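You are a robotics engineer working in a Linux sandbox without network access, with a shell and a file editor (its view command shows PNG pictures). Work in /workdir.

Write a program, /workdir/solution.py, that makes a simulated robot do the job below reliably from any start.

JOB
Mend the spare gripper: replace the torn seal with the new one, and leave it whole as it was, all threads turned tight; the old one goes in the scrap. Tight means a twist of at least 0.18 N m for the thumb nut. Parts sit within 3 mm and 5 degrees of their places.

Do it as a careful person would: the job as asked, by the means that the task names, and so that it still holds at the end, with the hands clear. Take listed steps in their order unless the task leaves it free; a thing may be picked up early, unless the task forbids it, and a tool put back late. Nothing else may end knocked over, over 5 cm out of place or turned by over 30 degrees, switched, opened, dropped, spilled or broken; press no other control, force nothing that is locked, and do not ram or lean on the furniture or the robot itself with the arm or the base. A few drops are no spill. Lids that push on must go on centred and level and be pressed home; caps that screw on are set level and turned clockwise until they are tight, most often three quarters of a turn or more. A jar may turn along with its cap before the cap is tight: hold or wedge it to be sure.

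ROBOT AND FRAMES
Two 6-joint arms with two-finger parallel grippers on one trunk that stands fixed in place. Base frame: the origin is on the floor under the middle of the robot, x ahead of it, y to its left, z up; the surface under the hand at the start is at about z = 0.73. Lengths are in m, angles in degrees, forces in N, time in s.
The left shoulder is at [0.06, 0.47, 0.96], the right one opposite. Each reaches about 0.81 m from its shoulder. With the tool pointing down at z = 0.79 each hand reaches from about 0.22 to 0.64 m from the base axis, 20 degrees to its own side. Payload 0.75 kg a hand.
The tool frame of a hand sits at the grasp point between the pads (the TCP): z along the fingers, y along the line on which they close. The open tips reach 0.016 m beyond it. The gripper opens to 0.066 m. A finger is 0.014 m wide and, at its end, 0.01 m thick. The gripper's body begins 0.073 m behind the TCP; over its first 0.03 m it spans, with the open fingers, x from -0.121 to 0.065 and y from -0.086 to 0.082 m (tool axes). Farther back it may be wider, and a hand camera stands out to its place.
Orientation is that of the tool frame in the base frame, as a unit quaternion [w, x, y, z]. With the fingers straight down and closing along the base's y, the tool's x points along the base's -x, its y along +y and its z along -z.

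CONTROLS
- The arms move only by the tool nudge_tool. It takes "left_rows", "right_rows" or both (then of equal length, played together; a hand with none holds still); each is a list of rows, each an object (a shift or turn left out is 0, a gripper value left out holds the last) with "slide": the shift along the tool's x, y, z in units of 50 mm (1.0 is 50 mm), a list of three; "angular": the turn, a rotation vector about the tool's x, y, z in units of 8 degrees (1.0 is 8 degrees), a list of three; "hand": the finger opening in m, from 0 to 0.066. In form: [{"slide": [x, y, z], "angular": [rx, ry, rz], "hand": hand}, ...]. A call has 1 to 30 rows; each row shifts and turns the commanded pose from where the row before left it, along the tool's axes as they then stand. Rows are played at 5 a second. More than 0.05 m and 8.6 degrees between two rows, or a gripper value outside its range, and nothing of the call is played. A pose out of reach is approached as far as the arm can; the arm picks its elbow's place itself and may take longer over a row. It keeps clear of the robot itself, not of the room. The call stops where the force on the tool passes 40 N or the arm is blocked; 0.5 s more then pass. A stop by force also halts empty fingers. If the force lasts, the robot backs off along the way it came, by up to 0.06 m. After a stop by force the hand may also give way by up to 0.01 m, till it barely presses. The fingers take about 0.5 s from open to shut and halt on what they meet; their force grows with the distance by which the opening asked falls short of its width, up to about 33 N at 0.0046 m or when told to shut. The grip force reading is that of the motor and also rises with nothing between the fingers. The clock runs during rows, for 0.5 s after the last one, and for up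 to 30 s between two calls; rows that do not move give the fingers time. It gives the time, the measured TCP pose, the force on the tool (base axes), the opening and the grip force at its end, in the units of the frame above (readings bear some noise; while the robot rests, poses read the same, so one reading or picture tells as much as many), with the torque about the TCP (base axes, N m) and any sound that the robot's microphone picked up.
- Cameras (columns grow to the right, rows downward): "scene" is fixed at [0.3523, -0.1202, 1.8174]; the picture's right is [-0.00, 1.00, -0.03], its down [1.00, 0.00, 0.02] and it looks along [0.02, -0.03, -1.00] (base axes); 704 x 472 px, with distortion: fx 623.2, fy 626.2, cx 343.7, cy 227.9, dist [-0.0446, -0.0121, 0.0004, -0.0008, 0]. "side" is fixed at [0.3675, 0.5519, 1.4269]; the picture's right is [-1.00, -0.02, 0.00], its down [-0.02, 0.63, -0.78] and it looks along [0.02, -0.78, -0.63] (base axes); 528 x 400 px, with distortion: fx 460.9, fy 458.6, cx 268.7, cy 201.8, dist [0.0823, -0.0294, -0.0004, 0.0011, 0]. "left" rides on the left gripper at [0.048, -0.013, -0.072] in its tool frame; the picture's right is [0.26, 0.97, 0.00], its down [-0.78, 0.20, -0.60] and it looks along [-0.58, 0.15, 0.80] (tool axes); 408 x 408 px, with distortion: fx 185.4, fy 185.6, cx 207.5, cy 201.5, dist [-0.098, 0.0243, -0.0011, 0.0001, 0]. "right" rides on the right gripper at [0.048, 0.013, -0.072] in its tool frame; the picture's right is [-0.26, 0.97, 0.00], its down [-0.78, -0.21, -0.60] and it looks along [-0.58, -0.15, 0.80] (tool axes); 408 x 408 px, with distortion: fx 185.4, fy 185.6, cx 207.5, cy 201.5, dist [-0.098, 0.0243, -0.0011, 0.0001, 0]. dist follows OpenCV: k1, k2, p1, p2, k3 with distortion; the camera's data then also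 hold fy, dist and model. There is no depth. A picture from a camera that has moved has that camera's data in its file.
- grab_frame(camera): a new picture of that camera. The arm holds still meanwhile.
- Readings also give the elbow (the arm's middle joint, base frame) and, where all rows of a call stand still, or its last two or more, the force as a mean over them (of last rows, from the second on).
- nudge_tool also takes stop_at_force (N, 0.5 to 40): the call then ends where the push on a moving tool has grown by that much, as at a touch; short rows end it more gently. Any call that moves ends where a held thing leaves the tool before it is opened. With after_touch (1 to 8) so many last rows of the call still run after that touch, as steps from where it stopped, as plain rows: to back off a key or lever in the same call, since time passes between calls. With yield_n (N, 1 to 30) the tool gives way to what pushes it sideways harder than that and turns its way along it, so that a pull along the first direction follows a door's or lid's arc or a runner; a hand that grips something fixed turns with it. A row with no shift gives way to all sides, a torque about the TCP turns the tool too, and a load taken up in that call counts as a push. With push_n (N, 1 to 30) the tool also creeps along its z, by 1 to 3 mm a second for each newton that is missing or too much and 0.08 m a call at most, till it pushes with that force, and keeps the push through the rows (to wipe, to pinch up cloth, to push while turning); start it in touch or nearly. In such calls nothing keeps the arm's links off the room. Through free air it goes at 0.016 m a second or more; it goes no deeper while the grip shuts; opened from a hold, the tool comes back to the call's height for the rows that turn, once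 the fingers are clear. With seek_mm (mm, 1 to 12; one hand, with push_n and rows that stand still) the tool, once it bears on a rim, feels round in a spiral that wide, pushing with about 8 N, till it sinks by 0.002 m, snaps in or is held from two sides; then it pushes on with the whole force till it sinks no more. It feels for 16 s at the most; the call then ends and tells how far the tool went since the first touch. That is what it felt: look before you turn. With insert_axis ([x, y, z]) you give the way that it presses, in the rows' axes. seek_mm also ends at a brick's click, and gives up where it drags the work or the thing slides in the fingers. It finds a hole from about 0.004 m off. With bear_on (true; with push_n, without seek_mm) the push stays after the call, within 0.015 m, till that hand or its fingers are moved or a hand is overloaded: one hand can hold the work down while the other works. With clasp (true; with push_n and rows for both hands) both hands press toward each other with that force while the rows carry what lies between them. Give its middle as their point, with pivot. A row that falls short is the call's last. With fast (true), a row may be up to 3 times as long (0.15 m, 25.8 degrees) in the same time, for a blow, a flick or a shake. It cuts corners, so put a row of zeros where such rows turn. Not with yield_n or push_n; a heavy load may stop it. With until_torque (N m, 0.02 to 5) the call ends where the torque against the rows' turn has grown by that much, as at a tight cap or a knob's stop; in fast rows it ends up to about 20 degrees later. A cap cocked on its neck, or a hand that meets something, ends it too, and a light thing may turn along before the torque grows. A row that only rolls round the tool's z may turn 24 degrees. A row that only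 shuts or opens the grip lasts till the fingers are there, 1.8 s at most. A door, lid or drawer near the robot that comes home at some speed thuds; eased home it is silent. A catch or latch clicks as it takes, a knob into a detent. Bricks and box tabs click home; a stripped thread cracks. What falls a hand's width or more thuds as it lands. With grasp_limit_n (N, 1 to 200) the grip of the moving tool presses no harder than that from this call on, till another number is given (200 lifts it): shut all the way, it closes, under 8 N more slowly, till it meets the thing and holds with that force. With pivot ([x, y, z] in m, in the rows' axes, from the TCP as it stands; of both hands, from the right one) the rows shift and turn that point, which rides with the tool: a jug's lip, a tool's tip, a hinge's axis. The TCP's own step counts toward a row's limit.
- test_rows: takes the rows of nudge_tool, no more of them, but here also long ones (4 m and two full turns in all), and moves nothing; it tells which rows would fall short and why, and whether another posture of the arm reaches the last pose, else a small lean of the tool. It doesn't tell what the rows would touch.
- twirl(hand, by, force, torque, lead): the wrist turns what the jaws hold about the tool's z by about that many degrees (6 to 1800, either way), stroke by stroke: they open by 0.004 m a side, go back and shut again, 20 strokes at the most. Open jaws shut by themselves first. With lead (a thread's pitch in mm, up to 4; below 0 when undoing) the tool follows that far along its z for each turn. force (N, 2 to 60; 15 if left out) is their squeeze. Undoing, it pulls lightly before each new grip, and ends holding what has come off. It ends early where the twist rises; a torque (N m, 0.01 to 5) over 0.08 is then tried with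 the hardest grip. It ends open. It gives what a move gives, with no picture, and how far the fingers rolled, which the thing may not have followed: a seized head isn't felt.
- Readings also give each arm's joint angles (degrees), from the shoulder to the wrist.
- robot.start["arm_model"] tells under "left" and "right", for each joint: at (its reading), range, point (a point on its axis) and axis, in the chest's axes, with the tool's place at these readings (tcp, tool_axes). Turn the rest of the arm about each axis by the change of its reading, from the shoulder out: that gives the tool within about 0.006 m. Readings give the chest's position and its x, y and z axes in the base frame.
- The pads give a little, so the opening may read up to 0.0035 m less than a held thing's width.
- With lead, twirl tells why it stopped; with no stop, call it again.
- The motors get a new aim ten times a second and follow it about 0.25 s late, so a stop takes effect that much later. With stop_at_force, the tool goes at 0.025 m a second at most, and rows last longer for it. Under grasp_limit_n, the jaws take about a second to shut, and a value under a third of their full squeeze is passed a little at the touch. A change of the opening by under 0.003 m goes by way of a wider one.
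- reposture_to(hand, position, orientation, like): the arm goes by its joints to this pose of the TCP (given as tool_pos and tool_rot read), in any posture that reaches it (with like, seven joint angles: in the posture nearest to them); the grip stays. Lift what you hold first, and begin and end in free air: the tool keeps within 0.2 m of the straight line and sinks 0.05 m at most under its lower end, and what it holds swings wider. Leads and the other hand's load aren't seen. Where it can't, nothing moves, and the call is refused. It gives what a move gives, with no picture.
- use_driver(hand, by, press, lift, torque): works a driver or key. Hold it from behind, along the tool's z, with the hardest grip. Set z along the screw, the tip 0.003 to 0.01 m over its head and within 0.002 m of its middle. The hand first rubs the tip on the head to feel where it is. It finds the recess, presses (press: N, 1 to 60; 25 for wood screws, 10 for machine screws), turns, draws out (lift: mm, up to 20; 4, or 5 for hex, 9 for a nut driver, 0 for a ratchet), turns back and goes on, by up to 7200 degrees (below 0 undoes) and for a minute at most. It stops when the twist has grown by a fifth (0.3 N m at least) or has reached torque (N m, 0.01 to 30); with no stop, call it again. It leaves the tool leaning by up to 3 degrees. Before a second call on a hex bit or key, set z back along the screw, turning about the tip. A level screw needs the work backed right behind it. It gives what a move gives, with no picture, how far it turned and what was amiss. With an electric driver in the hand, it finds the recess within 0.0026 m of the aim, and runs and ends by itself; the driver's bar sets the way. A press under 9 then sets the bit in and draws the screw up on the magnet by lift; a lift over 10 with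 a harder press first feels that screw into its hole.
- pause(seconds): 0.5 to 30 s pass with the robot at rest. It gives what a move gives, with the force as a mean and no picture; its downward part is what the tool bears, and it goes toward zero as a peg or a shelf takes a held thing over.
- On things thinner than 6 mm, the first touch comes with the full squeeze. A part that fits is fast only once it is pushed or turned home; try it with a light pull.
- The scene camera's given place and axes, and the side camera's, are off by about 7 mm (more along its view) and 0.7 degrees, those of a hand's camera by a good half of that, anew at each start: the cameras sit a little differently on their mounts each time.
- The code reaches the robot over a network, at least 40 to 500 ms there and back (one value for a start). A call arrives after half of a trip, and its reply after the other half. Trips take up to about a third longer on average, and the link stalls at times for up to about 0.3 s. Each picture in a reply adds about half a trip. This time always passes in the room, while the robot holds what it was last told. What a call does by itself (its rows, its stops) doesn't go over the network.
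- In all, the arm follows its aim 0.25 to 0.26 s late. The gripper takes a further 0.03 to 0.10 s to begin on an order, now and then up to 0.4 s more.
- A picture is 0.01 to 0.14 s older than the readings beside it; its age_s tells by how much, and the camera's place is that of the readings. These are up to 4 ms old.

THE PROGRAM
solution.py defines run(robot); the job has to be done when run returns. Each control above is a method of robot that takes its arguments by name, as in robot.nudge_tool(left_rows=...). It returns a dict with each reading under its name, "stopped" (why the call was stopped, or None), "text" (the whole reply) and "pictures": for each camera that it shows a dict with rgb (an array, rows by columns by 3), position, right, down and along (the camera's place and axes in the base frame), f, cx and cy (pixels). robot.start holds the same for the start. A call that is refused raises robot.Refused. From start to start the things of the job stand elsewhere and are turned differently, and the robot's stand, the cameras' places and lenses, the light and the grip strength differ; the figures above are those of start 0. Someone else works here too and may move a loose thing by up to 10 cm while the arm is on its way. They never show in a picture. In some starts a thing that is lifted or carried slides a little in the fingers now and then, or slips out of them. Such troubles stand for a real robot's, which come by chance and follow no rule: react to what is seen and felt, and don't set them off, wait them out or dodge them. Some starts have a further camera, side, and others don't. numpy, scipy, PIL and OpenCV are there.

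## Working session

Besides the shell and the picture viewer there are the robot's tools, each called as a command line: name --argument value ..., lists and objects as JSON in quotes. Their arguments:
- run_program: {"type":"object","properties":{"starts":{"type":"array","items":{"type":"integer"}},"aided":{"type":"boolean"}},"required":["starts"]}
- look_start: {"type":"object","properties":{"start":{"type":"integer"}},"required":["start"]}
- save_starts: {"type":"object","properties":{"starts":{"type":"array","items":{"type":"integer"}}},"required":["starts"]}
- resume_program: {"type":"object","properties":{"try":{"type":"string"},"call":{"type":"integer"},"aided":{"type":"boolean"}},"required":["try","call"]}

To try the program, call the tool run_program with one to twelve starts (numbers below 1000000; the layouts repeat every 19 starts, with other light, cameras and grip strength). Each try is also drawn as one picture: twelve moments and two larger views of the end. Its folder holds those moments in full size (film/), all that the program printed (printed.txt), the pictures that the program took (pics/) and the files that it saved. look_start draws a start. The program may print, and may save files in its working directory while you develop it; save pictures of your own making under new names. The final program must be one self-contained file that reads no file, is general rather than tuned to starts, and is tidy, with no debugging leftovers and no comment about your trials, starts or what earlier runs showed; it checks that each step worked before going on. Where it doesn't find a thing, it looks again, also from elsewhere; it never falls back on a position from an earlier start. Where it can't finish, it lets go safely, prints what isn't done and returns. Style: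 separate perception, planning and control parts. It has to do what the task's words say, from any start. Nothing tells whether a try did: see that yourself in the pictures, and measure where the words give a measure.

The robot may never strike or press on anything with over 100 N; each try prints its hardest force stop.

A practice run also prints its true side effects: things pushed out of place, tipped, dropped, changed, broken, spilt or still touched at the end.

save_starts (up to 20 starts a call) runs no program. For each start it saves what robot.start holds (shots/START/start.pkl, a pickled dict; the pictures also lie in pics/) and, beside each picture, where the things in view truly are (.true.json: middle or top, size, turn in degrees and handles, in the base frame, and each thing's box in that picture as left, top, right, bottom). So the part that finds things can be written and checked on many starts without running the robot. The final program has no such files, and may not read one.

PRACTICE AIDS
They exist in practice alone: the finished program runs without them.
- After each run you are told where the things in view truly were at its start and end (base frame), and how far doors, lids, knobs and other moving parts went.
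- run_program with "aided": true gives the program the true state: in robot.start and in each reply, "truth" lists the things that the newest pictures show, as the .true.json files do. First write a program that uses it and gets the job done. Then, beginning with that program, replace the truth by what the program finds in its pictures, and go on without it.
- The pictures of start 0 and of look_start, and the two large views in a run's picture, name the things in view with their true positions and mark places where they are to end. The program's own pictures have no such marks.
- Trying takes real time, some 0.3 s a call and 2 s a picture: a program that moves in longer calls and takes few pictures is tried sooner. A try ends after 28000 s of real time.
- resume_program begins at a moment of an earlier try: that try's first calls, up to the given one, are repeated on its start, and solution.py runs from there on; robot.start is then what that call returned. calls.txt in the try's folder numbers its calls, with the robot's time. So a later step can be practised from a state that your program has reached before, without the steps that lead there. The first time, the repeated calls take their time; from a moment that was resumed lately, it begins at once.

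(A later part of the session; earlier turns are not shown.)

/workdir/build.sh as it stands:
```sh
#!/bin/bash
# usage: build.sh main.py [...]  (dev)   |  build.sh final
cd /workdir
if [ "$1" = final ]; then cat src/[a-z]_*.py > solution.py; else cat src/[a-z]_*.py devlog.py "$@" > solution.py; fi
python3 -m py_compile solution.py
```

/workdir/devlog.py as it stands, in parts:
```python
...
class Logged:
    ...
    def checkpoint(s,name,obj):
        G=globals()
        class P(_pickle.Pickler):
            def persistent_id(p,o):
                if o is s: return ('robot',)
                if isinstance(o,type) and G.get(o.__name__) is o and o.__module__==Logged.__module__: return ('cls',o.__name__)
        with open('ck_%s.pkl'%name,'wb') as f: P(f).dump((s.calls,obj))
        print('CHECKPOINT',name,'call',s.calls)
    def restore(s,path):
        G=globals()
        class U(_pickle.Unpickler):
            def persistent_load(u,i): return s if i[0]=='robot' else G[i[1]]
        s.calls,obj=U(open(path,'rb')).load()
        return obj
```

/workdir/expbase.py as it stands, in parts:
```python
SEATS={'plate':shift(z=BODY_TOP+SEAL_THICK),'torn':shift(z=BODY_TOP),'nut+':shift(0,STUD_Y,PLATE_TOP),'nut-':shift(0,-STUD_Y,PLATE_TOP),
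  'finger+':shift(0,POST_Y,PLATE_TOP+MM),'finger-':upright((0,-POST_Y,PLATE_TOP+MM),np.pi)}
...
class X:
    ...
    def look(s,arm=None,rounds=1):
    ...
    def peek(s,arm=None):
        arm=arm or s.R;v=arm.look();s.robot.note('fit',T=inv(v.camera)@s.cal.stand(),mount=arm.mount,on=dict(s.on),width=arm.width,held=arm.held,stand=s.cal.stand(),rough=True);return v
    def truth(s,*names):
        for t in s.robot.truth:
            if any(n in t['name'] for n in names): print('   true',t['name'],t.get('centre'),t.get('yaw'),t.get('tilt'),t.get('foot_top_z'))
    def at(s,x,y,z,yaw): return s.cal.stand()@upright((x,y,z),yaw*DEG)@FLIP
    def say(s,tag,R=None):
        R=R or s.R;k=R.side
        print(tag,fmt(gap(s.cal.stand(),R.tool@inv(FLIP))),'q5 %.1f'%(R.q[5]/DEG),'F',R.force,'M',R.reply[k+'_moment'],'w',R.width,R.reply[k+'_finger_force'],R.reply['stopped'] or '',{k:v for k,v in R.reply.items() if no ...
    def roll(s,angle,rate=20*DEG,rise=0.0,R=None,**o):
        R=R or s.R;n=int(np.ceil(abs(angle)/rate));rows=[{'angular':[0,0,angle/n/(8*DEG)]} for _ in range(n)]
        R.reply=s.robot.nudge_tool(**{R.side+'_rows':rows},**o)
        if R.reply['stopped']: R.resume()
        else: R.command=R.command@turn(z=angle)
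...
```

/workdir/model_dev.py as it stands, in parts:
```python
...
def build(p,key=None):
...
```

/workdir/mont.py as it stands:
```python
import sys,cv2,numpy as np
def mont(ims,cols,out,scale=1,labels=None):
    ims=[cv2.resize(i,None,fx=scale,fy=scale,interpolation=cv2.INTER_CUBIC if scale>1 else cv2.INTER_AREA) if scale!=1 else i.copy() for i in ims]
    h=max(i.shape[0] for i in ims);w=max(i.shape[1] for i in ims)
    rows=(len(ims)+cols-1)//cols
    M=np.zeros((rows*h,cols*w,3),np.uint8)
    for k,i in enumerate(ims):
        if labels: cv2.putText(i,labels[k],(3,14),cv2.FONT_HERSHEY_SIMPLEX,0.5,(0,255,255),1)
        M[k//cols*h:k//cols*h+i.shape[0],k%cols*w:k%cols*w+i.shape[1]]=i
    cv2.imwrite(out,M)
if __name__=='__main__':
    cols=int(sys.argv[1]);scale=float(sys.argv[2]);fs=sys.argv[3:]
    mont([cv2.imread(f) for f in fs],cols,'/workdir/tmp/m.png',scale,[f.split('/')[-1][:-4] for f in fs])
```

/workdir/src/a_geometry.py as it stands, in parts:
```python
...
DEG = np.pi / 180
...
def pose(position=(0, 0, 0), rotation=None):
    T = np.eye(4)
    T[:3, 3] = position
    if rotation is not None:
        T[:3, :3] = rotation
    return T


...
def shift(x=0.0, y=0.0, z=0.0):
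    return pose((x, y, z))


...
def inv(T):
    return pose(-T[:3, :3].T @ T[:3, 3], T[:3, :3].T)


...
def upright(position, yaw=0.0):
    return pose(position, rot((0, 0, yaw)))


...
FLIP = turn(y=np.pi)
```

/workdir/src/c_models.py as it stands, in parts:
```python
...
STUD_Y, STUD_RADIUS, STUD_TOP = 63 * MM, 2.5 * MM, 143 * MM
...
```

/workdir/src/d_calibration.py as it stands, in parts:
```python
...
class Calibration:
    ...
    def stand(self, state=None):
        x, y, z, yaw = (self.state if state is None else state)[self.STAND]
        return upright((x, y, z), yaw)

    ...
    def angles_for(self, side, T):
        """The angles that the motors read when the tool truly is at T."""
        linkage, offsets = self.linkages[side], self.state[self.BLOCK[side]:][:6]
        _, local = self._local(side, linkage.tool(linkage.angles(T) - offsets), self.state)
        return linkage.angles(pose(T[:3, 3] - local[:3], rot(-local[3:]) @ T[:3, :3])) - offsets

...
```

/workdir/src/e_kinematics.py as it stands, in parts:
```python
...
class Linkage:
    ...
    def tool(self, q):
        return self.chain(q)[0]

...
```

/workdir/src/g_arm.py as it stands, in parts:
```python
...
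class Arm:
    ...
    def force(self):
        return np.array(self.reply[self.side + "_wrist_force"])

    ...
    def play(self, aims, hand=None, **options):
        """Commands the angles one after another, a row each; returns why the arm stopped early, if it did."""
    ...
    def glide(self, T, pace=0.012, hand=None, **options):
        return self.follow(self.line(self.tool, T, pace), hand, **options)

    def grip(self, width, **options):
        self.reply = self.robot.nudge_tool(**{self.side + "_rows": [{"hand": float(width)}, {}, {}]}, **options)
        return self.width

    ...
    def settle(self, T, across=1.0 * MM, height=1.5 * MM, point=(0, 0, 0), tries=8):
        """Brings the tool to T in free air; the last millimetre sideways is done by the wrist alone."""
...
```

run_program --starts '[0]' --aided true

```text
start 0: the program ran to its end; ended at 142 s after 92 calls; force stops 0; side effects: none; picture: runs/006_start0/film.png
truly, at the start (base frame, m): seal middle [0.376, 0.017, 0.749], turned -83.0 degrees; cover plate middle [0.414, -0.13, 0.856], turned -90.0 degrees; thumb nut middle [0.414, -0.067, 0.869], turned -90.0 degrees; gripper finger middle [0.414, -0.107, 0.901], turned -90.0 degrees; thumb nut middle [0.414, -0.193, 0.869], turned -90.0 degrees; gripper finger middle [0.414, -0.153, 0.901], turned 90.0 degrees; torn seal middle [0.414, -0.13, 0.847], turned -90.0 degrees; scrap top [0.504, -0.4, 0.733], turned -90.0 degrees; seal block middle [0.376, 0.017, 0.737], turned -83.0 degrees
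truly, at the end (base frame, m): seal middle [0.376, 0.017, 0.749], turned -83.0 degrees; cover plate middle [0.414, -0.13, 0.856], turned -90.0 degrees; thumb nut middle [0.414, -0.067, 0.869], turned -90.0 degrees; gripper finger middle [0.314, -0.328, 0.769], turned 179.0 degrees; thumb nut middle [0.414, -0.193, 0.873], turned 172.0 degrees; gripper finger middle [0.315, -0.417, 0.769], turned 180.0 degrees; torn seal middle [0.414, -0.13, 0.847], turned -90.0 degrees; scrap top [0.504, -0.4, 0.733], turned -90.0 degrees; seal block middle [0.376, 0.017, 0.737], turned -83.0 degrees; scrap tray middle [0.504, -0.4, 0.745], turned -90.0 degrees; garnish board middle [0.349, 0.445, 0.803], turned 0.0 degrees; leaflet middle [0.675, -0.026, 0.863], turned -104.0 degrees; garnish board middle [0.349, 0.49, 0.803], turned 0.0 degrees; garnish board middle [0.349, 0.535, 0.803], turned 0.0 degrees; board block middle [0.349, 0.49, 0.743], turned -90.0 degrees; beaker middle [0.514, 0.445, 0.771], turned 90.0 degrees
9.4}
rolled [  -0.5  -61.8  152.1 |  -0.1   0.9  -0.9] q5 42.7 F [-3.6 -2.3  2.2] M [-0.05, -0.08, -0.07] w 0.0247 32.9  {'time': 121.0}
   true thumb nut [0.414, -0.067, 0.869] -90.0 0 [0.861, 0.877]
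   true thumb nut [0.414, -0.193, 0.871] 83.0 0 [0.863, 0.879]
rolled [  -0.1  -62.3  152.3 |   0.5   0.7  89.0] q5 -47.2 F [-2.3 -0.3  3.7] M [-0.13, 0.03, -0.02] w 0.0247 32.6  {'time': 122.8}
   true thumb nut [0.414, -0.067, 0.869] -90.0 0 [0.861, 0.877]
   true thumb nut [0.414, -0.193, 0.872] 172.0 0 [0.864, 0.88]
rolled [   0.2  -61.9  152.5 |   1.2  -0.0 178.8] q5 -137.1 F [-1.7 -1.4  2.6] M [-0.19, 0.06, -0.07] w 0.0247 32.9  {'time': 124.7}
   true thumb nut [0.414, -0.067, 0.869] -90.0 0 [0.861, 0.877]
   true thumb nut [0.414, -0.193, 0.872] -99.0 0 [0.864, 0.88]
open [   0.4  -61.6  152.4 |   1.1  -0.0 179.5] q5 -137.7 F [0.2 0.1 0.3] M [-0.09, 0.06, 0.03] w 0.0346 0.1  {'time': 126.3}
   true thumb nut [0.414, -0.067, 0.869] -90.0 0 [0.861, 0.877]
   true thumb nut [0.414, -0.193, 0.872] -99.0 0 [0.864, 0.88]
back [   1.0  -62.4  152.5 |  -0.6   0.5 -90.2] q5 131.9 F [-3.4 -2.5  0. ] M [0.02, -0.1, 0.02] w 0.0346 0.1  {'time': 129.9}
CHECKPOINT s3 call 82
shut [  -0.2  -61.9  152.4 |  -0.7   0.6 -90.3] q5 132.1 F [-0.6 -0.1  6. ] M [-0.11, 0.13, 0.05] w 0.0246 32.6  {'time': 131.3}
rolled [   0.1  -61.8  152.2 |   0.1   0.8  -1.1] q5 42.8 F [-3.2 -1.5  1.3] M [-0.24, 0.1, -0.04] w 0.0245 33.0  {'time': 132.9}
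   true thumb nut [0.414, -0.067, 0.869] -90.0 0 [0.861, 0.877]
   true thumb nut [0.414, -0.193, 0.872] -10.0 0 [0.864, 0.88]
rolled [  -0.1  -61.5  152.2 |   0.6   0.6  89.0] q5 -47.2 F [-2.4 -1.2  5.1] M [0.01, -0.19, -0.05] w 0.0245 33.4  {'time': 134.8}
   true thumb nut [0.414, -0.067, 0.869] -90.0 0 [0.861, 0.877]
   true thumb nut [0.414, -0.193, 0.872] 81.0 0 [0.864, 0.88]
rolled [  -0.6  -61.7  152.4 |   1.4  -0.0 179.1] q5 -137.3 F [-3.2 -1.3  5.8] M [-0.03, -0.13, -0.04] w 0.0243 33.2  {'time': 136.6}
   true thumb nut [0.414, -0.067, 0.869] -90.0 0 [0.861, 0.877]
   true thumb nut [0.414, -0.193, 0.873] 172.0 0 [0.865, 0.881]
open [   0.6  -62.1  152.5 |   1.1  -0.0 179.6] q5 -137.9 F [-2.  -1.4 -0.9] M [0.12, -0.05, -0.03] w 0.0356 0.0  {'time': 138.0}
   true thumb nut [0.414, -0.067, 0.869] -90.0 0 [0.861, 0.877]
   true thumb nut [0.414, -0.193, 0.873] 172.0 0 [0.865, 0.881]
back [   1.3  -61.6  152.7 |  -0.3   0.5 -90.3] q5 132.1 F [-1.9 -1.   0.6] M [-0.01, -0.04, 0.06] w 0.0356 0.0  {'time': 141.6}
CHECKPOINT s4 call 92
```

```bash
cd /workdir && grep -v "0.414, -0.067" runs/006*/printed.txt | cut -c1-170; tail -5 runs/006*/calls.txt
```

```text
look 4 [   0.9   -1.7   -2.1 |  -2.4   2.8   5.7] match 0.78 n 799
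look 6 [   0.1   -0.2    0.5 |  -0.2  -0.1  -0.0] match 0.88 n 628
look 8 [   0.1    1.1   -0.5 |   0.0  -0.1  -0.0] match 0.82 n 587
at finger [  -0.5   21.4  179.0 |   0.1   0.4  90.2] q5 -40.4 F [-0.3  0.5 -1.3] M [0.06, -0.02, -0.01] w 0.0438 0.0  {'time': 15.9}
shut [  -0.0   21.0  178.9 |   0.1   0.2  90.2] q5 -40.5 F [2.5 2.4 0. ] M [-0.17, 0.15, -0.01] w 0.0191 32.7  {'time': 17.4}
up [   0.8   21.5  265.7 |   0.1   0.3  89.8] q5 -40.1 F [6.  5.7 1.7] M [-0.09, 0.07, 0.03] w 0.0191 33.3  {'time': 21.6, 'heard': 'pop'}
look 12 [   0.4    0.0    0.6 |  -0.1  -0.1  -0.0] match 0.92 n 394
down [-101.0 -197.9   48.1 |   0.2   0.3  -0.3] q5 33.1 F [-1.4  0.4 -0.6] M [0.0, -0.18, 0.04] w 0.0191 33.6  {'time': 30.9}
   true gripper finger [0.314, -0.328, 0.769] 179.0 0 [0.73, 0.808]
   true gripper finger [0.414, -0.153, 0.901] 90.0 0 [0.862, 0.94]
look 22 [  -0.9    1.3    0.3 |   0.2  -0.1  -0.1] match 0.88 n 508
at finger [   0.7  -20.6  179.6 |   0.1  -0.2 -89.8] q5 135.9 F [-0.2 -0.8  0.2] M [0.06, -0.06, 0.0] w 0.0442 0.0  {'time': 49.1}
shut [  -0.5  -19.9  179.4 |  -0.1  -0.1 -89.6] q5 135.8 F [-0.5  0.6 -1. ] M [-0.1, 0.12, 0.02] w 0.0191 32.8  {'time': 50.6, 'heard': 'pop'}
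up [  -1.0  -22.0  268.7 |  -0.6  -0.0 -90.1] q5 136.1 F [-2.6 -2.4 -2.7] M [0.06, -0.12, 0.02] w 0.0191 32.9  {'time': 54.8}
look 28 [   0.3    0.1    0.2 |  -0.0  -0.0   0.0] match 0.94 n 334
down [ -99.7 -286.1   47.3 |   0.6   0.2   0.2] q5 14.1 F [ 1.2  0.9 -2.6] M [-0.04, 0.12, 0.04] w 0.0191 33.5  {'time': 64.3}
   true gripper finger [0.314, -0.328, 0.769] 179.0 0 [0.73, 0.808]
   true gripper finger [0.315, -0.417, 0.769] 180.0 0 [0.73, 0.808]
[[-175.    175.  ]
 [ -92.79   81.21]
 [  -9.21  166.79]
 [-175.    175.  ]
 [-105.04  125.96]
 [-175.    175.  ]]
look 37 [  -0.1    0.8   -0.3 |  -0.1  -0.0   0.0] match 0.80 n 581
look 39 [  -0.8    0.2    0.7 |   0.1  -0.0   0.1] match 0.90 n 274
above [  -0.4  -62.3  198.5 |  -0.3   0.3 -89.9] q5 131.9 F [-2.4 -2.3 -2.2] M [0.15, -0.09, -0.02] w 0.0362 0.0  {'time': 77.6}
look 42 [  -0.4    0.0    0.4 |   0.0  -0.1  -0.0] match 0.89 n 225
at nut [   0.4  -62.2  151.9 |  -0.7   0.4 -90.2] q5 132.0 F [-4.2 -3.  -0.6] M [0.07, -0.11, -0.03] w 0.0362 0.1  {'time': 81.4}
CHECKPOINT nut call 42
shut [  -0.3  -61.9  152.4 |  -0.8   0.5 -90.1] q5 132.0 F [-1.9 -0.9  1.5] M [-0.12, 0.04, -0.01] w 0.0238 32.8  {'time': 83.1}
rolled [   0.0  -62.0  152.2 |  -0.1   0.8  -0.8] q5 42.6 F [-0.5  0.9  1.3] M [-0.28, 0.12, -0.04] w 0.0238 33.2  {'time': 84.8}
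   true thumb nut [0.414, -0.193, 0.869] -1.0 0 [0.861, 0.877]
rolled [  -0.1  -61.8  152.2 |   0.5   0.7  89.1] q5 -47.2 F [-1.8 -0.4  2.3] M [-0.09, -0.15, -0.03] w 0.0238 33.0  {'time': 86.6}
   true thumb nut [0.414, -0.193, 0.869] 89.0 0 [0.861, 0.877]
rolled [  -0.4  -61.9  152.6 |   1.2   0.3 179.3] q5 -137.4 F [-5.4 -2.5  2.8] M [-0.23, -0.15, -0.01] w 0.0238 33.3  {'time': 88.4}
   true thumb nut [0.414, -0.193, 0.87] 179.0 0 [0.862, 0.878]
open [   0.2  -62.0  152.5 |   1.3   0.2 179.9] q5 -138.1 F [-1.7 -1.6 -0.1] M [-0.08, 0.06, 0.02] w 0.0348 0.1  {'time': 90.0}
   true thumb nut [0.414, -0.193, 0.87] 179.0 0 [0.862, 0.878]
back [   1.2  -60.9  152.5 |  -0.3   0.6 -89.8] q5 131.6 F [1.  1.3 0.1] M [-0.03, -0.04, 0.0] w 0.0348 0.2  {'time': 93.6}
CHECKPOINT s0 call 52
shut [  -0.3  -60.5  152.1 |  -0.4   0.6 -90.2] q5 132.0 F [0.9 2.2 3.9] M [-0.13, 0.22, 0.02] w 0.025 32.3  {'time': 95.0}
rolled [  -1.5  -61.8  152.0 |  -0.1   1.0  -0.8] q5 42.6 F [-4.6 -1.4  2.7] M [-0.04, -0.14, -0.07] w 0.025 33.2  {'time': 96.7}
   true thumb nut [0.414, -0.193, 0.87] -94.0 0 [0.862, 0.878]
rolled [  -0.1  -62.8  151.9 |   0.4   1.0  89.3] q5 -47.4 F [-2.  -1.2  2.8] M [-0.23, -0.12, 0.0] w 0.025 33.5  {'time': 98.5}
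   true thumb nut [0.414, -0.193, 0.87] -4.0 0 [0.862, 0.878]
rolled [   0.9  -61.6  152.4 |   0.9   0.2 179.5] q5 -137.6 F [0.2 0.1 0. ] M [-0.34, 0.09, -0.01] w 0.0249 33.3  {'time': 100.5}
   true thumb nut [0.414, -0.193, 0.87] 86.0 0 [0.862, 0.878]
open [   1.0  -61.1  152.3 |   0.7  -0.2 179.8] q5 -137.9 F [1.3 1.3 0.7] M [-0.06, 0.06, 0.01] w 0.035 0.0  {'time': 102.1}
   true thumb nut [0.414, -0.193, 0.87] 86.0 0 [0.862, 0.878]
back [   0.9  -61.6  152.4 |  -0.3   0.5 -89.8] q5 131.6 F [-3.4 -3.   0.1] M [0.04, -0.11, 0.0] w 0.035 0.0  {'time': 105.7}
CHECKPOINT s1 call 62
shut [  -0.0  -61.5  152.3 |  -0.5   0.6 -90.1] q5 131.8 F [-3.5 -2.6  2.5] M [0.12, -0.19, -0.03] w 0.0239 32.8  {'time': 107.2}
rolled [  -0.2  -62.0  152.1 |   0.0   0.9  -0.6] q5 42.3 F [-3.5 -1.2  2.1] M [-0.25, -0.2, -0.02] w 0.0239 32.9  {'time': 108.9}
   true thumb nut [0.414, -0.193, 0.871] 176.0 0 [0.863, 0.879]
rolled [   0.1  -62.3  152.2 |   0.5   0.7  89.4] q5 -47.6 F [-5.5 -3.5  2. ] M [-0.06, -0.27, -0.02] w 0.0239 32.8  {'time': 110.9}
   true thumb nut [0.414, -0.193, 0.871] -93.0 0 [0.863, 0.879]
rolled [   0.2  -62.0  152.4 |   1.3   0.2 179.5] q5 -137.7 F [-3.  -1.5  4. ] M [-0.27, -0.14, -0.04] w 0.0239 33.2  {'time': 112.7}
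   true thumb nut [0.414, -0.193, 0.871] -3.0 0 [0.863, 0.879]
open [   1.0  -61.0  152.4 |   0.9  -0.2 179.5] q5 -137.7 F [0.  0.6 1. ] M [-0.12, 0.07, 0.07] w 0.035 0.0  {'time': 114.3}
   true thumb nut [0.414, -0.193, 0.871] -3.0 0 [0.863, 0.879]
back [   1.1  -61.6  152.5 |  -0.4   0.5 -89.7] q5 131.5 F [ 0.7 -1.2  0.6] M [-0.04, 0.02, 0.03] w 0.035 0.0  {'time': 117.9}
CHECKPOINT s2 call 72
shut [  -0.1  -61.0  152.2 |  -0.6   0.6 -89.8] q5 131.6 F [ 0.  -0.1  3.4] M [0.01, 0.15, 0.03] w 0.0248 32.9  {'time': 119.4}
rolled [  -0.5  -61.8  152.1 |  -0.1   0.9  -0.9] q5 42.7 F [-3.6 -2.3  2.2] M [-0.05, -0.08, -0.07] w 0.0247 32.9  {'time': 121.0}
   true thumb nut [0.414, -0.193, 0.871] 83.0 0 [0.863, 0.879]
rolled [  -0.1  -62.3  152.3 |   0.5   0.7  89.0] q5 -47.2 F [-2.3 -0.3  3.7] M [-0.13, 0.03, -0.02] w 0.0247 32.6  {'time': 122.8}
   true thumb nut [0.414, -0.193, 0.872] 172.0 0 [0.864, 0.88]
rolled [   0.2  -61.9  152.5 |   1.2  -0.0 178.8] q5 -137.1 F [-1.7 -1.4  2.6] M [-0.19, 0.06, -0.07] w 0.0247 32.9  {'time': 124.7}
   true thumb nut [0.414, -0.193, 0.872] -99.0 0 [0.864, 0.88]
open [   0.4  -61.6  152.4 |   1.1  -0.0 179.5] q5 -137.7 F [0.2 0.1 0.3] M [-0.09, 0.06, 0.03] w 0.0346 0.1  {'time': 126.3}
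   true thumb nut [0.414, -0.193, 0.872] -99.0 0 [0.864, 0.88]
back [   1.0  -62.4  152.5 |  -0.6   0.5 -90.2] q5 131.9 F [-3.4 -2.5  0. ] M [0.02, -0.1, 0.02] w 0.0346 0.1  {'time': 129.9}
CHECKPOINT s3 call 82
shut [  -0.2  -61.9  152.4 |  -0.7   0.6 -90.3] q5 132.1 F [-0.6 -0.1  6. ] M [-0.11, 0.13, 0.05] w 0.0246 32.6  {'time': 131.3}
rolled [   0.1  -61.8  152.2 |   0.1   0.8  -1.1] q5 42.8 F [-3.2 -1.5  1.3] M [-0.24, 0.1, -0.04] w 0.0245 33.0  {'time': 132.9}
   true thumb nut [0.414, -0.193, 0.872] -10.0 0 [0.864, 0.88]
rolled [  -0.1  -61.5  152.2 |   0.6   0.6  89.0] q5 -47.2 F [-2.4 -1.2  5.1] M [0.01, -0.19, -0.05] w 0.0245 33.4  {'time': 134.8}
   true thumb nut [0.414, -0.193, 0.872] 81.0 0 [0.864, 0.88]
rolled [  -0.6  -61.7  152.4 |   1.4  -0.0 179.1] q5 -137.3 F [-3.2 -1.3  5.8] M [-0.03, -0.13, -0.04] w 0.0243 33.2  {'time': 136.6}
   true thumb nut [0.414, -0.193, 0.873] 172.0 0 [0.865, 0.881]
open [   0.6  -62.1  152.5 |   1.1  -0.0 179.6] q5 -137.9 F [-2.  -1.4 -0.9] M [0.12, -0.05, -0.03] w 0.0356 0.0  {'time': 138.0}
   true thumb nut [0.414, -0.193, 0.873] 172.0 0 [0.865, 0.881]
back [   1.3  -61.6  152.7 |  -0.3   0.5 -90.3] q5 132.1 F [-1.9 -1.   0.6] M [-0.01, -0.04, 0.06] w 0.0356 0.0  {'time': 141.6}
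CHECKPOINT s4 call 92
88 136.6 s nudge_tool
89 136.7 s grab_frame
90 138.0 s nudge_tool
91 138.1 s grab_frame
92 141.6 s nudge_tool
```

```bash
cd /workdir && cat > exp2.py <<'E'
def main(robot):
    s=robot.restore('/workdir/runs/006_start0/ck_s4.pkl');R,at=s.R,s.at
    z=.1535
    for k in range(5,20):
        z+=.00075
        G=at(0,-STUD_Y,z,-90);R.settle(G);s.say('start')
        R.grip(0);s.say('shut')
        s.roll(-270*DEG);s.say('rolled');s.peek();s.truth('nut')
        z0=R.tool[2,3];q=R.q
        R.play([R.angles_for(shift(z=.008)@R.tool)]*2);s.say('pull')
        if R.tool[2,3]>z0+.003:
            R.glide(shift(z=.03)@R.tool,.004);s.say('up');s.peek();s.truth('nut');robot.checkpoint('off',s);break
        R.play([q]*2);s.say('relax')
        R.grip(.035)
        s.roll(270*DEG)
        robot.checkpoint('s%d'%k,s)
E
./build.sh expbase.py exp2.py
```

```text
(no output)
```

resume_program --try "runs/006_start0" --call 92 --aided true

```text
start 0: the program ran to its end; ended at 304 s after 100 calls; force stops 0; side effects: gr nut1 is still touched; picture: runs/007_start0/film.png
truly, at the start (base frame, m): seal middle [0.376, 0.017, 0.749], turned -83.0 degrees; cover plate middle [0.414, -0.13, 0.856], turned -90.0 degrees; thumb nut middle [0.414, -0.067, 0.869], turned -90.0 degrees; gripper finger middle [0.414, -0.107, 0.901], turned -90.0 degrees; thumb nut middle [0.414, -0.193, 0.869], turned -90.0 degrees; gripper finger middle [0.414, -0.153, 0.901], turned 90.0 degrees; torn seal middle [0.414, -0.13, 0.847], turned -90.0 degrees; scrap top [0.504, -0.4, 0.733], turned -90.0 degrees; seal block middle [0.376, 0.017, 0.737], turned -83.0 degrees
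truly, at the end (base frame, m): seal middle [0.376, 0.017, 0.749], turned -83.0 degrees; cover plate middle [0.414, -0.13, 0.856], turned -90.0 degrees; thumb nut middle [0.414, -0.067, 0.869], turned -90.0 degrees; gripper finger middle [0.315, -0.327, 0.769], turned 180.0 degrees; thumb nut middle [0.414, -0.193, 0.91], turned -180.0 degrees; gripper finger middle [0.316, -0.417, 0.769], turned 179.0 degrees; torn seal middle [0.414, -0.13, 0.847], turned -90.0 degrees; scrap top [0.504, -0.4, 0.733], turned -90.0 degrees; seal block middle [0.376, 0.017, 0.737], turned -83.0 degrees; scrap tray middle [0.504, -0.4, 0.745], turned -90.0 degrees; garnish board middle [0.349, 0.445, 0.803], turned 0.0 degrees; garnish board middle [0.349, 0.49, 0.803], turned 0.0 degrees; leaflet middle [0.675, -0.026, 0.863], turned -104.0 degrees; garnish board middle [0.349, 0.535, 0.803], turned 0.0 degrees; board block middle [0.349, 0.49, 0.743], turned -90.0 degrees; beaker middle [0.514, 0.445, 0.771], turned 90.0 degrees
|   0.1   0.1 -90.0] q5 132.1 F [ 0.  -0.6 -0.9] M [-0.02, 0.04, 0.02] w 0.035 0.0  {'time': 268.1}
shut [  -0.4  -62.5  161.2 |   0.1   0.1 -90.0] q5 132.1 F [ 0.5  0.2 -0.1] M [-0.05, 0.17, 0.02] w 0.0239 33.1  {'time': 269.6}
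rolled [  -1.1  -61.8  161.8 |  -0.2   0.1 -179.8] q5 -138.0 F [-1.5  0.7 -0.1] M [-0.02, 0.11, -0.03] w 0.0239 32.8  {'time': 273.1}
   true thumb nut [0.414, -0.067, 0.869] -90.0 0 [0.861, 0.877]
   true thumb nut [0.414, -0.193, 0.876] 0.0 0 [0.868, 0.884]
pull [  -2.1  -62.2  163.9 |  -0.9  -0.4 -179.9] q5 -137.9 F [ 1.9  1.8 -4.1] M [0.15, -0.12, -0.02] w 0.0239 33.1  {'time': 274.4}
relax [  -0.9  -61.5  164.0 |  -0.3  -0.1 -179.7] q5 -138.0 F [1.6 0.9 0.7] M [-0.08, 0.18, -0.01] w 0.0239 33.2  {'time': 275.4}
CHECKPOINT s14 call 177
start [   0.7  -63.1  162.5 |   0.2   0.1 -89.9] q5 131.8 F [ 0.2  0.  -0.4] M [-0.08, 0.11, 0.0] w 0.0351 0.1  {'time': 281.6}
shut [  -0.1  -62.4  162.6 |   0.1   0.2 -89.8] q5 131.8 F [0.7 0.9 0. ] M [-0.1, 0.05, 0.02] w 0.0248 32.6  {'time': 283.0}
rolled [  -0.6  -61.7  163.2 |   0.0   0.1 -180.0] q5 -137.8 F [-2.9 -2.2 -0.6] M [0.0, -0.09, 0.02] w 0.0248 32.7  {'time': 286.5}
   true thumb nut [0.414, -0.067, 0.869] -90.0 0 [0.861, 0.877]
   true thumb nut [0.414, -0.193, 0.876] -91.0 1 [0.867, 0.884]
pull [  -1.5  -62.4  166.2 |   0.9   0.6 179.9] q5 -137.6 F [-0.4  0.4 -4. ] M [0.12, -0.07, -0.06] w 0.0248 33.2  {'time': 287.7}
relax [  -0.3  -61.2  166.2 |  -0.1  -0.1 -180.0] q5 -137.7 F [1.  0.3 4. ] M [-0.1, 0.24, -0.01] w 0.0248 33.2  {'time': 288.7}
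CHECKPOINT s15 call 185
start [   0.3  -63.9  163.4 |  -0.1   0.1 -90.1] q5 132.1 F [-3.8 -2.6 -1.1] M [0.14, -0.12, -0.05] w 0.0351 0.0  {'time': 294.6}
shut [  -0.2  -63.2  163.4 |  -0.2  -0.1 -90.2] q5 132.3 F [ 0.1 -0.3  1.5] M [-0.04, 0.16, 0.0] w 0.0239 32.9  {'time': 296.0}
rolled [  -1.7  -61.6  164.1 |  -0.5  -0.2 -180.0] q5 -137.7 F [-4.1 -3.9  1.2] M [0.0, 0.01, 0.0] w 0.0239 32.7  {'time': 299.4}
   true thumb nut [0.414, -0.067, 0.869] -90.0 0 [0.861, 0.877]
   true thumb nut [0.414, -0.193, 0.876] -180.0 0 [0.868, 0.884]
pull [  -2.3  -62.1  168.1 |  -1.4  -1.0 -179.9] q5 -137.7 F [-2.  -0.2 -3.1] M [0.02, -0.14, 0.03] w 0.0239 33.4  {'time': 300.6}
up [  -2.4  -62.2  197.7 |  -1.3  -0.9 -179.9] q5 -137.8 F [-1.2 -1.3 -1.8] M [0.01, -0.08, 0.0] w 0.0239 32.6  {'time': 303.5}
   true thumb nut [0.414, -0.067, 0.869] -90.0 0 [0.861, 0.877]
   true thumb nut [0.414, -0.193, 0.91] -180.0 1 [0.901, 0.918]
CHECKPOINT off call 192
```

```bash
cd /workdir && grep -v "0.414, -0.067" runs/007*/printed.txt | grep -v "^shut\|^start" | cut -c1-170 | head -60; ls runs/007*/pics | tail -5; P=runs/007_start0/pics; python3 mont.py 3 1.4 $(ls $P/*right.png | tail -6)
```

```text
rolled [  -0.7  -61.8  155.0 |   0.3  -0.0 179.0] q5 -136.8 F [0.7 2.  5.5] M [-0.12, 0.13, -0.08] w 0.0248 32.9  {'time': 148.5}
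   true thumb nut [0.414, -0.193, 0.873] 84.0 0 [0.865, 0.881]
pull [  -1.2  -62.0  155.3 |   0.5  -0.0 179.2] q5 -137.1 F [  2.5   3.  -15. ] M [0.16, -0.26, 0.06] w 0.0248 33.0  {'time': 150.0}
relax [  -0.9  -61.8  155.2 |   0.5  -0.0 179.2] q5 -137.1 F [1.6 0.5 0.2] M [-0.22, 0.19, 0.04] w 0.0248 33.1  {'time': 151.0}
CHECKPOINT s5 call 101
rolled [  -0.7  -61.9  155.1 |   0.4  -0.2 179.7] q5 -137.6 F [-0.8  0.   2.2] M [-0.01, -0.02, -0.03] w 0.0244 33.4  {'time': 163.4}
   true thumb nut [0.414, -0.193, 0.874] -5.0 0 [0.866, 0.882]
pull [  -1.5  -62.0  155.5 |   0.5  -0.0 179.8] q5 -137.6 F [  1.9   3.3 -16.8] M [0.09, -0.21, -0.01] w 0.0243 32.4  {'time': 164.6}
relax [  -1.3  -62.0  155.3 |   0.5  -0.0 179.8] q5 -137.7 F [ 0.9  1.1 -1.2] M [-0.18, 0.17, 0.0] w 0.0243 32.8  {'time': 165.7}
CHECKPOINT s6 call 110
rolled [  -1.4  -61.9  156.8 |  -0.5  -0.2 -179.9] q5 -137.9 F [-3.2 -1.7  0.4] M [0.2, -0.17, -0.03] w 0.0246 33.3  {'time': 176.5}
   true thumb nut [0.414, -0.193, 0.875] -95.0 0 [0.867, 0.883]
pull [  -1.9  -62.0  157.1 |  -0.7  -0.4 -179.7] q5 -138.1 F [ -0.5   0.4 -16. ] M [0.23, -0.19, 0.02] w 0.0246 32.4  {'time': 177.7}
relax [  -1.6  -61.9  156.9 |  -0.7  -0.4 -179.7] q5 -138.1 F [0.9 1.  0.2] M [-0.1, 0.24, -0.01] w 0.0246 32.7  {'time': 178.8}
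CHECKPOINT s7 call 118
rolled [  -1.0  -61.5  157.5 |   0.2  -0.4 -179.3] q5 -138.1 F [-2.1 -1.   0.2] M [0.04, 0.08, -0.04] w 0.024 33.2  {'time': 189.7}
   true thumb nut [0.414, -0.193, 0.875] 175.0 1 [0.867, 0.884]
pull [  -1.5  -62.3  159.2 |  -0.4  -0.9 -179.2] q5 -138.2 F [ 0.   0.2 -2.7] M [0.13, -0.06, -0.05] w 0.024 33.1  {'time': 191.0}
relax [  -0.7  -61.6  158.7 |   0.2  -0.4 -179.2] q5 -138.3 F [0.3 0.4 0.6] M [-0.06, 0.21, 0.0] w 0.0239 32.9  {'time': 192.0}
CHECKPOINT s8 call 126
rolled [  -0.5  -61.7  157.4 |  -0.2   0.2 180.0] q5 -137.6 F [0.7 0.6 0.2] M [-0.06, 0.16, -0.01] w 0.0246 33.2  {'time': 204.1}
   true thumb nut [0.414, -0.193, 0.875] 86.0 0 [0.867, 0.883]
pull [  -0.7  -62.1  159.1 |  -0.3  -0.4 -179.9] q5 -137.8 F [ 0.6  1.1 -3.7] M [0.13, -0.11, -0.01] w 0.0246 33.2  {'time': 205.3}
relax [  -0.3  -61.7  158.4 |   0.2  -0.0 -179.9] q5 -137.8 F [-0.6 -1.   1.4] M [-0.07, 0.19, 0.0] w 0.0246 32.2  {'time': 206.3}
CHECKPOINT s9 call 135
rolled [  -1.3  -61.5  158.0 |   0.4  -0.5 -179.4] q5 -137.8 F [-2.5  0.3  0.8] M [0.07, 0.07, -0.04] w 0.0241 33.0  {'time': 217.6}
   true thumb nut [0.414, -0.193, 0.875] -3.0 0 [0.867, 0.883]
pull [  -2.1  -62.1  158.9 |   0.0  -1.1 -179.3] q5 -137.8 F [ 1.  2. -4.] M [0.14, -0.13, 0.0] w 0.0241 33.3  {'time': 218.8}
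relax [  -1.1  -61.6  158.8 |   0.4  -0.7 -179.3] q5 -137.9 F [0.5 0.4 1.3] M [-0.12, 0.15, -0.02] w 0.0241 33.2  {'time': 219.9}
CHECKPOINT s10 call 143
rolled [  -2.1  -61.6  159.3 |   0.7  -0.0 179.4] q5 -137.2 F [-3.  -1.1  0.3] M [0.12, -0.03, -0.06] w 0.025 32.9  {'time': 232.0}
   true thumb nut [0.414, -0.193, 0.875] -94.0 0 [0.867, 0.883]
pull [  -2.7  -62.2  162.0 |   1.2   0.7 179.6] q5 -137.3 F [ 0.5  0.2 -2.9] M [0.03, -0.14, 0.03] w 0.0249 32.7  {'time': 233.2}
relax [  -1.7  -61.3  161.5 |   0.7   0.2 179.5] q5 -137.2 F [-0.8  0.2  1.5] M [-0.17, 0.12, 0.01] w 0.025 32.9  {'time': 234.3}
CHECKPOINT s11 call 152
rolled [  -1.3  -61.8  159.4 |  -0.2  -0.0 -179.7] q5 -138.0 F [1.9 3.3 0.1] M [-0.1, 0.13, 0.04] w 0.0243 33.0  {'time': 245.2}
   true thumb nut [0.414, -0.193, 0.875] 179.0 0 [0.867, 0.883]
pull [  -1.7  -62.3  160.7 |  -0.5  -0.4 -179.5] q5 -138.2 F [ 2.3  1.6 -4.2] M [0.13, -0.08, -0.02] w 0.0243 33.0  {'time': 246.4}
relax [  -1.3  -61.7  160.1 |  -0.2  -0.0 -179.6] q5 -138.1 F [1.1 0.8 0.8] M [-0.05, 0.16, 0.02] w 0.0243 32.7  {'time': 247.4}
CHECKPOINT s12 call 160
rolled [  -0.6  -61.6  160.3 |  -0.0  -0.2 179.7] q5 -137.5 F [1.4 0.8 1.3] M [-0.05, 0.18, -0.03] w 0.0249 33.6  {'time': 258.4}
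   true thumb nut [0.414, -0.193, 0.875] 87.0 0 [0.867, 0.883]
pull [  -1.5  -62.3  162.4 |  -0.7  -0.4 -180.0] q5 -137.8 F [ 0.4  0.9 -4.5] M [0.07, -0.09, -0.05] w 0.0249 32.8  {'time': 259.6}
relax [  -0.6  -61.7  162.1 |  -0.2   0.1 -180.0] q5 -137.9 F [-0.6 -0.1  1.8] M [-0.09, 0.2, -0.02] w 0.0249 33.1  {'time': 260.6}
CHECKPOINT s13 call 168
rolled [  -1.1  -61.8  161.8 |  -0.2   0.1 -179.8] q5 -138.0 F [-1.5  0.7 -0.1] M [-0.02, 0.11, -0.03] w 0.0239 32.8  {'time': 273.1}
   true thumb nut [0.414, -0.193, 0.876] 0.0 0 [0.868, 0.884]
pull [  -2.1  -62.2  163.9 |  -0.9  -0.4 -179.9] q5 -137.9 F [ 1.9  1.8 -4.1] M [0.15, -0.12, -0.02] w 0.0239 33.1  {'time': 274.4}
relax [  -0.9  -61.5  164.0 |  -0.3  -0.1 -179.7] q5 -138.0 F [1.6 0.9 0.7] M [-0.08, 0.18, -0.01] w 0.0239 33.2  {'time': 275.4}
CHECKPOINT s14 call 177
rolled [  -0.6  -61.7  163.2 |   0.0   0.1 -180.0] q5 -137.8 F [-2.9 -2.2 -0.6] M [0.0, -0.09, 0.02] w 0.0248 32.7  {'time': 286.5}
   true thumb nut [0.414, -0.193, 0.876] -91.0 1 [0.867, 0.884]
pull [  -1.5  -62.4  166.2 |   0.9   0.6 179.9] q5 -137.6 F [-0.4  0.4 -4. ] M [0.12, -0.07, -0.06] w 0.0248 33.2  {'time': 287.7}
relax [  -0.3  -61.2  166.2 |  -0.1  -0.1 -180.0] q5 -137.7 F [1.  0.3 4. ] M [-0.1, 0.24, -0.01] w 0.0248 33.2  {'time': 288.7}
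CHECKPOINT s15 call 185
rolled [  -1.7  -61.6  164.1 |  -0.5  -0.2 -180.0] q5 -137.7 F [-4.1 -3.9  1.2] M [0.0, 0.01, 0.0] w 0.0239 32.7  {'time': 299.4}
   true thumb nut [0.414, -0.193, 0.876] -180.0 0 [0.868, 0.884]
pull [  -2.3  -62.1  168.1 |  -1.4  -1.0 -179.9] q5 -137.7 F [-2.  -0.2 -3.1] M [0.02, -0.14, 0.03] w 0.0239 33.4  {'time': 300.6}
up [  -2.4  -62.2  197.7 |  -1.3  -0.9 -179.9] q5 -137.8 F [-1.2 -1.3 -1.8] M [0.01, -0.08, 0.0] w 0.0239 32.6  {'time': 303.5}
   true thumb nut [0.414, -0.193, 0.91] -180.0 1 [0.901, 0.918]
215_right.png
224_right.json
224_right.png
228_right.json
228_right.png
```

View /workdir/tmp/m.png

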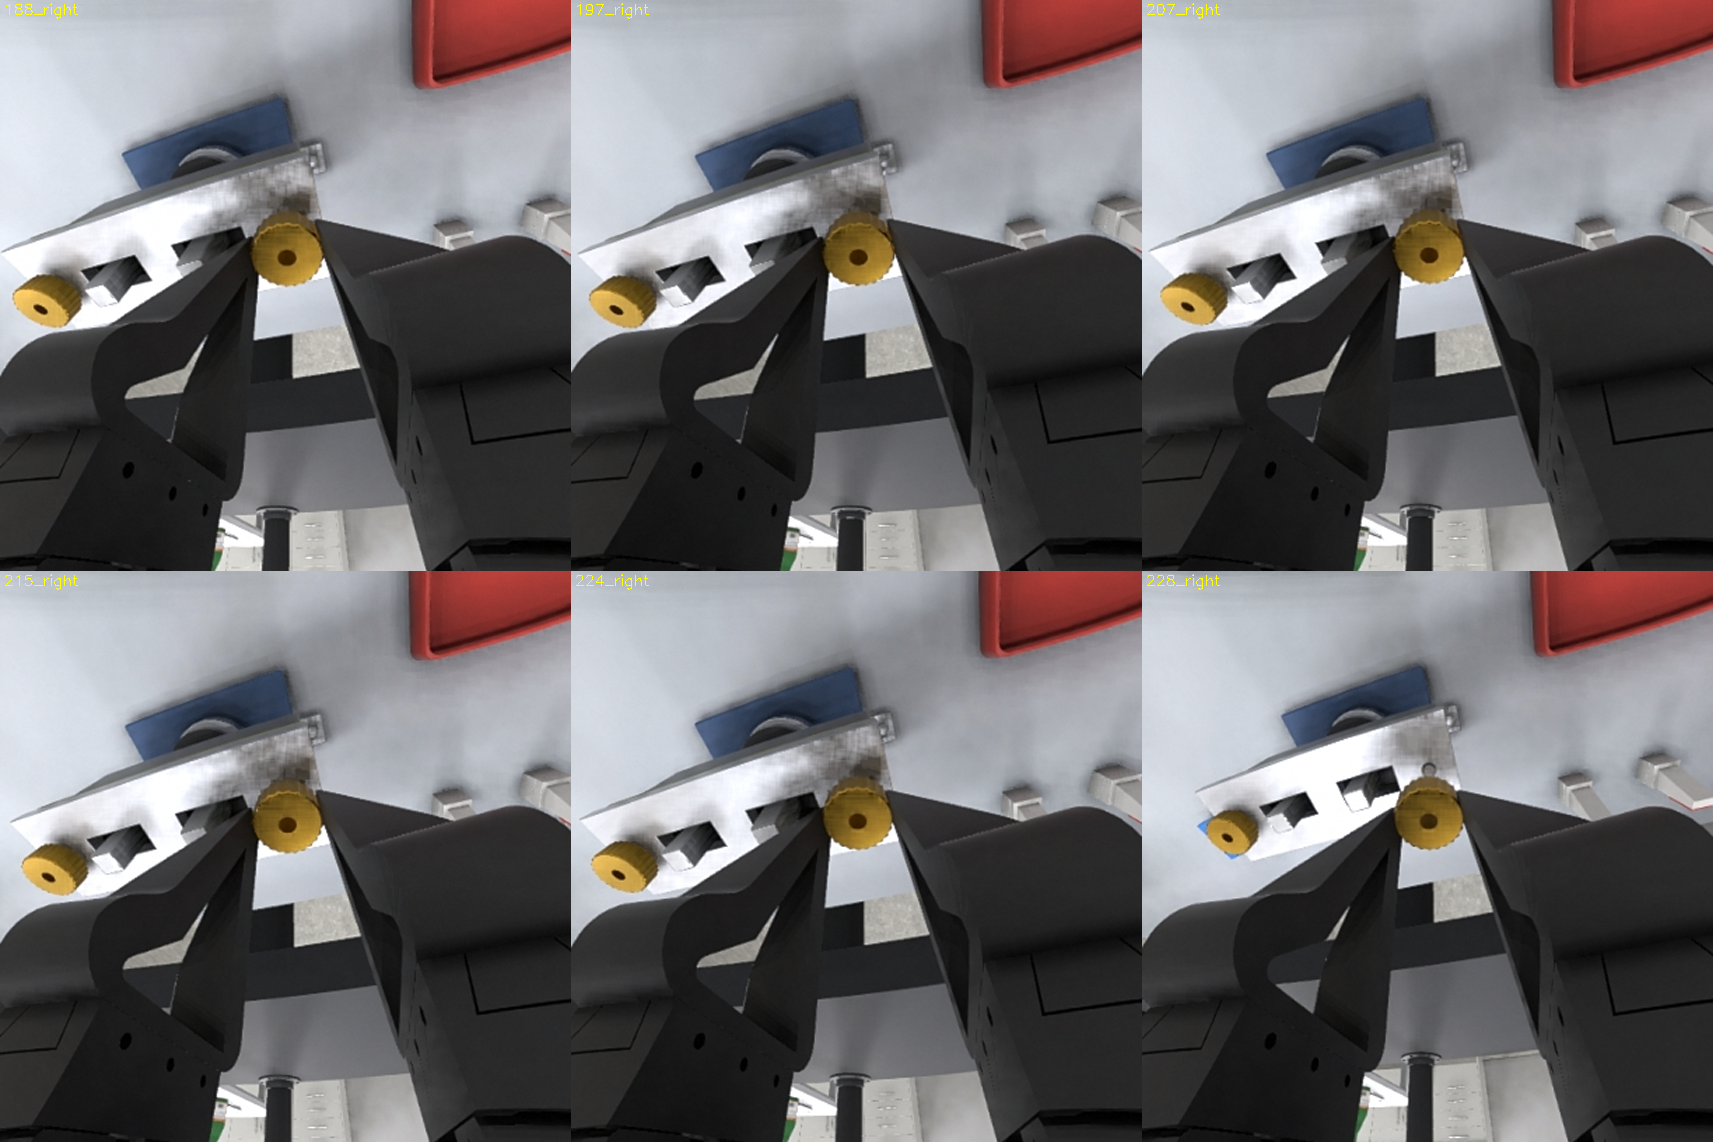

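```bash
cd /workdir
cat > exp2.py <<'E'
def main(robot):
    s=robot.restore('/workdir/runs/007_start0/ck_s8.pkl');R,at=s.R,s.at
    def W(x,y,z,yaw): return upright((x,y,.73+z),yaw*DEG)@FLIP
    def park(x,y,z,yaw,opening):
        R.glide(W(x,y,.24,yaw),.03);R.glide(W(x,y,z+.015,yaw),.02);s.peek();R.glide(W(x,y,z-.003,yaw),.003);s.say('down')
        R.grip(opening);R.held=None;R.glide(W(x,y,z+.07,yaw),.01);s.peek();s.truth('nut','plate','torn');R.glide(W(x,y,.24,yaw),.03)
    R.settle(at(0,-STUD_Y,.156,-90));R.grip(0);s.say('shut');s.peek()
    R.held=('nut',inv(R.tool)@s.cal.stand()@shift(z=.006)@SEATS['nut-']);del s.on['nut-']
    R.glide(at(0,-STUD_Y,.175,-90),.004);s.look();R.glide(at(0,-STUD_Y,.24,-90),.02);s.look()
    park(.39,-.32,.019,0,.036)
    R.glide(at(0,STUD_Y,.20,-90),.03);s.look()
    G=at(0,STUD_Y,.152,-90);R.glide(G,.008);R.settle(G);s.look();R.settle(G);s.say('at nut')
    for k in range(12):
        R.grip(0);s.roll(-280*DEG);s.say('rolled')
        q=R.q
        if k>=7:
            R.play([R.angles_for(shift(z=.008)@R.tool)]*2);s.say('pull')
            if R.force[2]>-9: break
            R.play([q]*2)
        R.grip(.035);s.roll(280*DEG)
        R.settle(at(0,STUD_Y,.152+.00078*(k+1),-90),across=.0015,tries=2)
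    s.peek();del s.on['nut+'];R.held=('nut',pose((0,0,.02))@inv(FLIP))
    R.glide(at(0,STUD_Y,.18,190),.004);s.look();R.glide(at(0,STUD_Y,.24,190),.02);R.glide(at(0,0,.24,90),.03);s.look()
    park(.39,-.385,.020,0,.036)
    R.glide(at(0,0,.20,90),.03,hand=.066);s.look()
    robot.checkpoint('plate',s)
    G=at(0,0,.139,90);R.glide(shift(z=.02)@G,.01);R.settle(shift(z=.02)@G);s.look();R.glide(G,.005);R.settle(G);s.say('at plate');s.look()
    R.grip(0);s.say('shut');s.look()
    R.held=('plate',inv(R.tool)@s.cal.stand()@SEATS['plate']);del s.on['plate']
    for z in (.15,.16,.175,.2): R.glide(at(0,0,z,90),.003);s.say('lift');s.look();s.truth('plate','torn')
    park(.34,-.525,.017,0,.066)
    for P in (at(0,0,.22,0),at(0,-.05,.18,0),at(0,.05,.18,0),at(0,-.05,.18,90),at(0,.05,.18,90),at(0,0,.18,90)): R.glide(P,.03);s.look()
    robot.checkpoint('torn',s)
    G=at(0,0,.129,90);R.glide(shift(z=.02)@G,.01);R.settle(shift(z=.02)@G);R.glide(G,.005);R.settle(G);s.say('at seal');s.look()
    R.grip(0);s.say('shut');s.look()
    R.held=('torn',inv(R.tool)@s.cal.stand()@SEATS['torn']);del s.on['torn']
    for z in (.14,.155,.175,.2): R.glide(at(0,0,z,90),.003);s.say('lift');s.look();s.truth('torn')
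    park(.504,-.40,.022,90,.066)
    for P in (at(0,0,.22,0),at(0,-.05,.18,0),at(0,.05,.18,0),at(0,-.05,.18,90),at(0,.05,.18,90),at(0,0,.18,90)): R.glide(P,.03);s.look()
    robot.checkpoint('bare',s)
E
./build.sh expbase.py exp2.py
```

```text
(no output)
```

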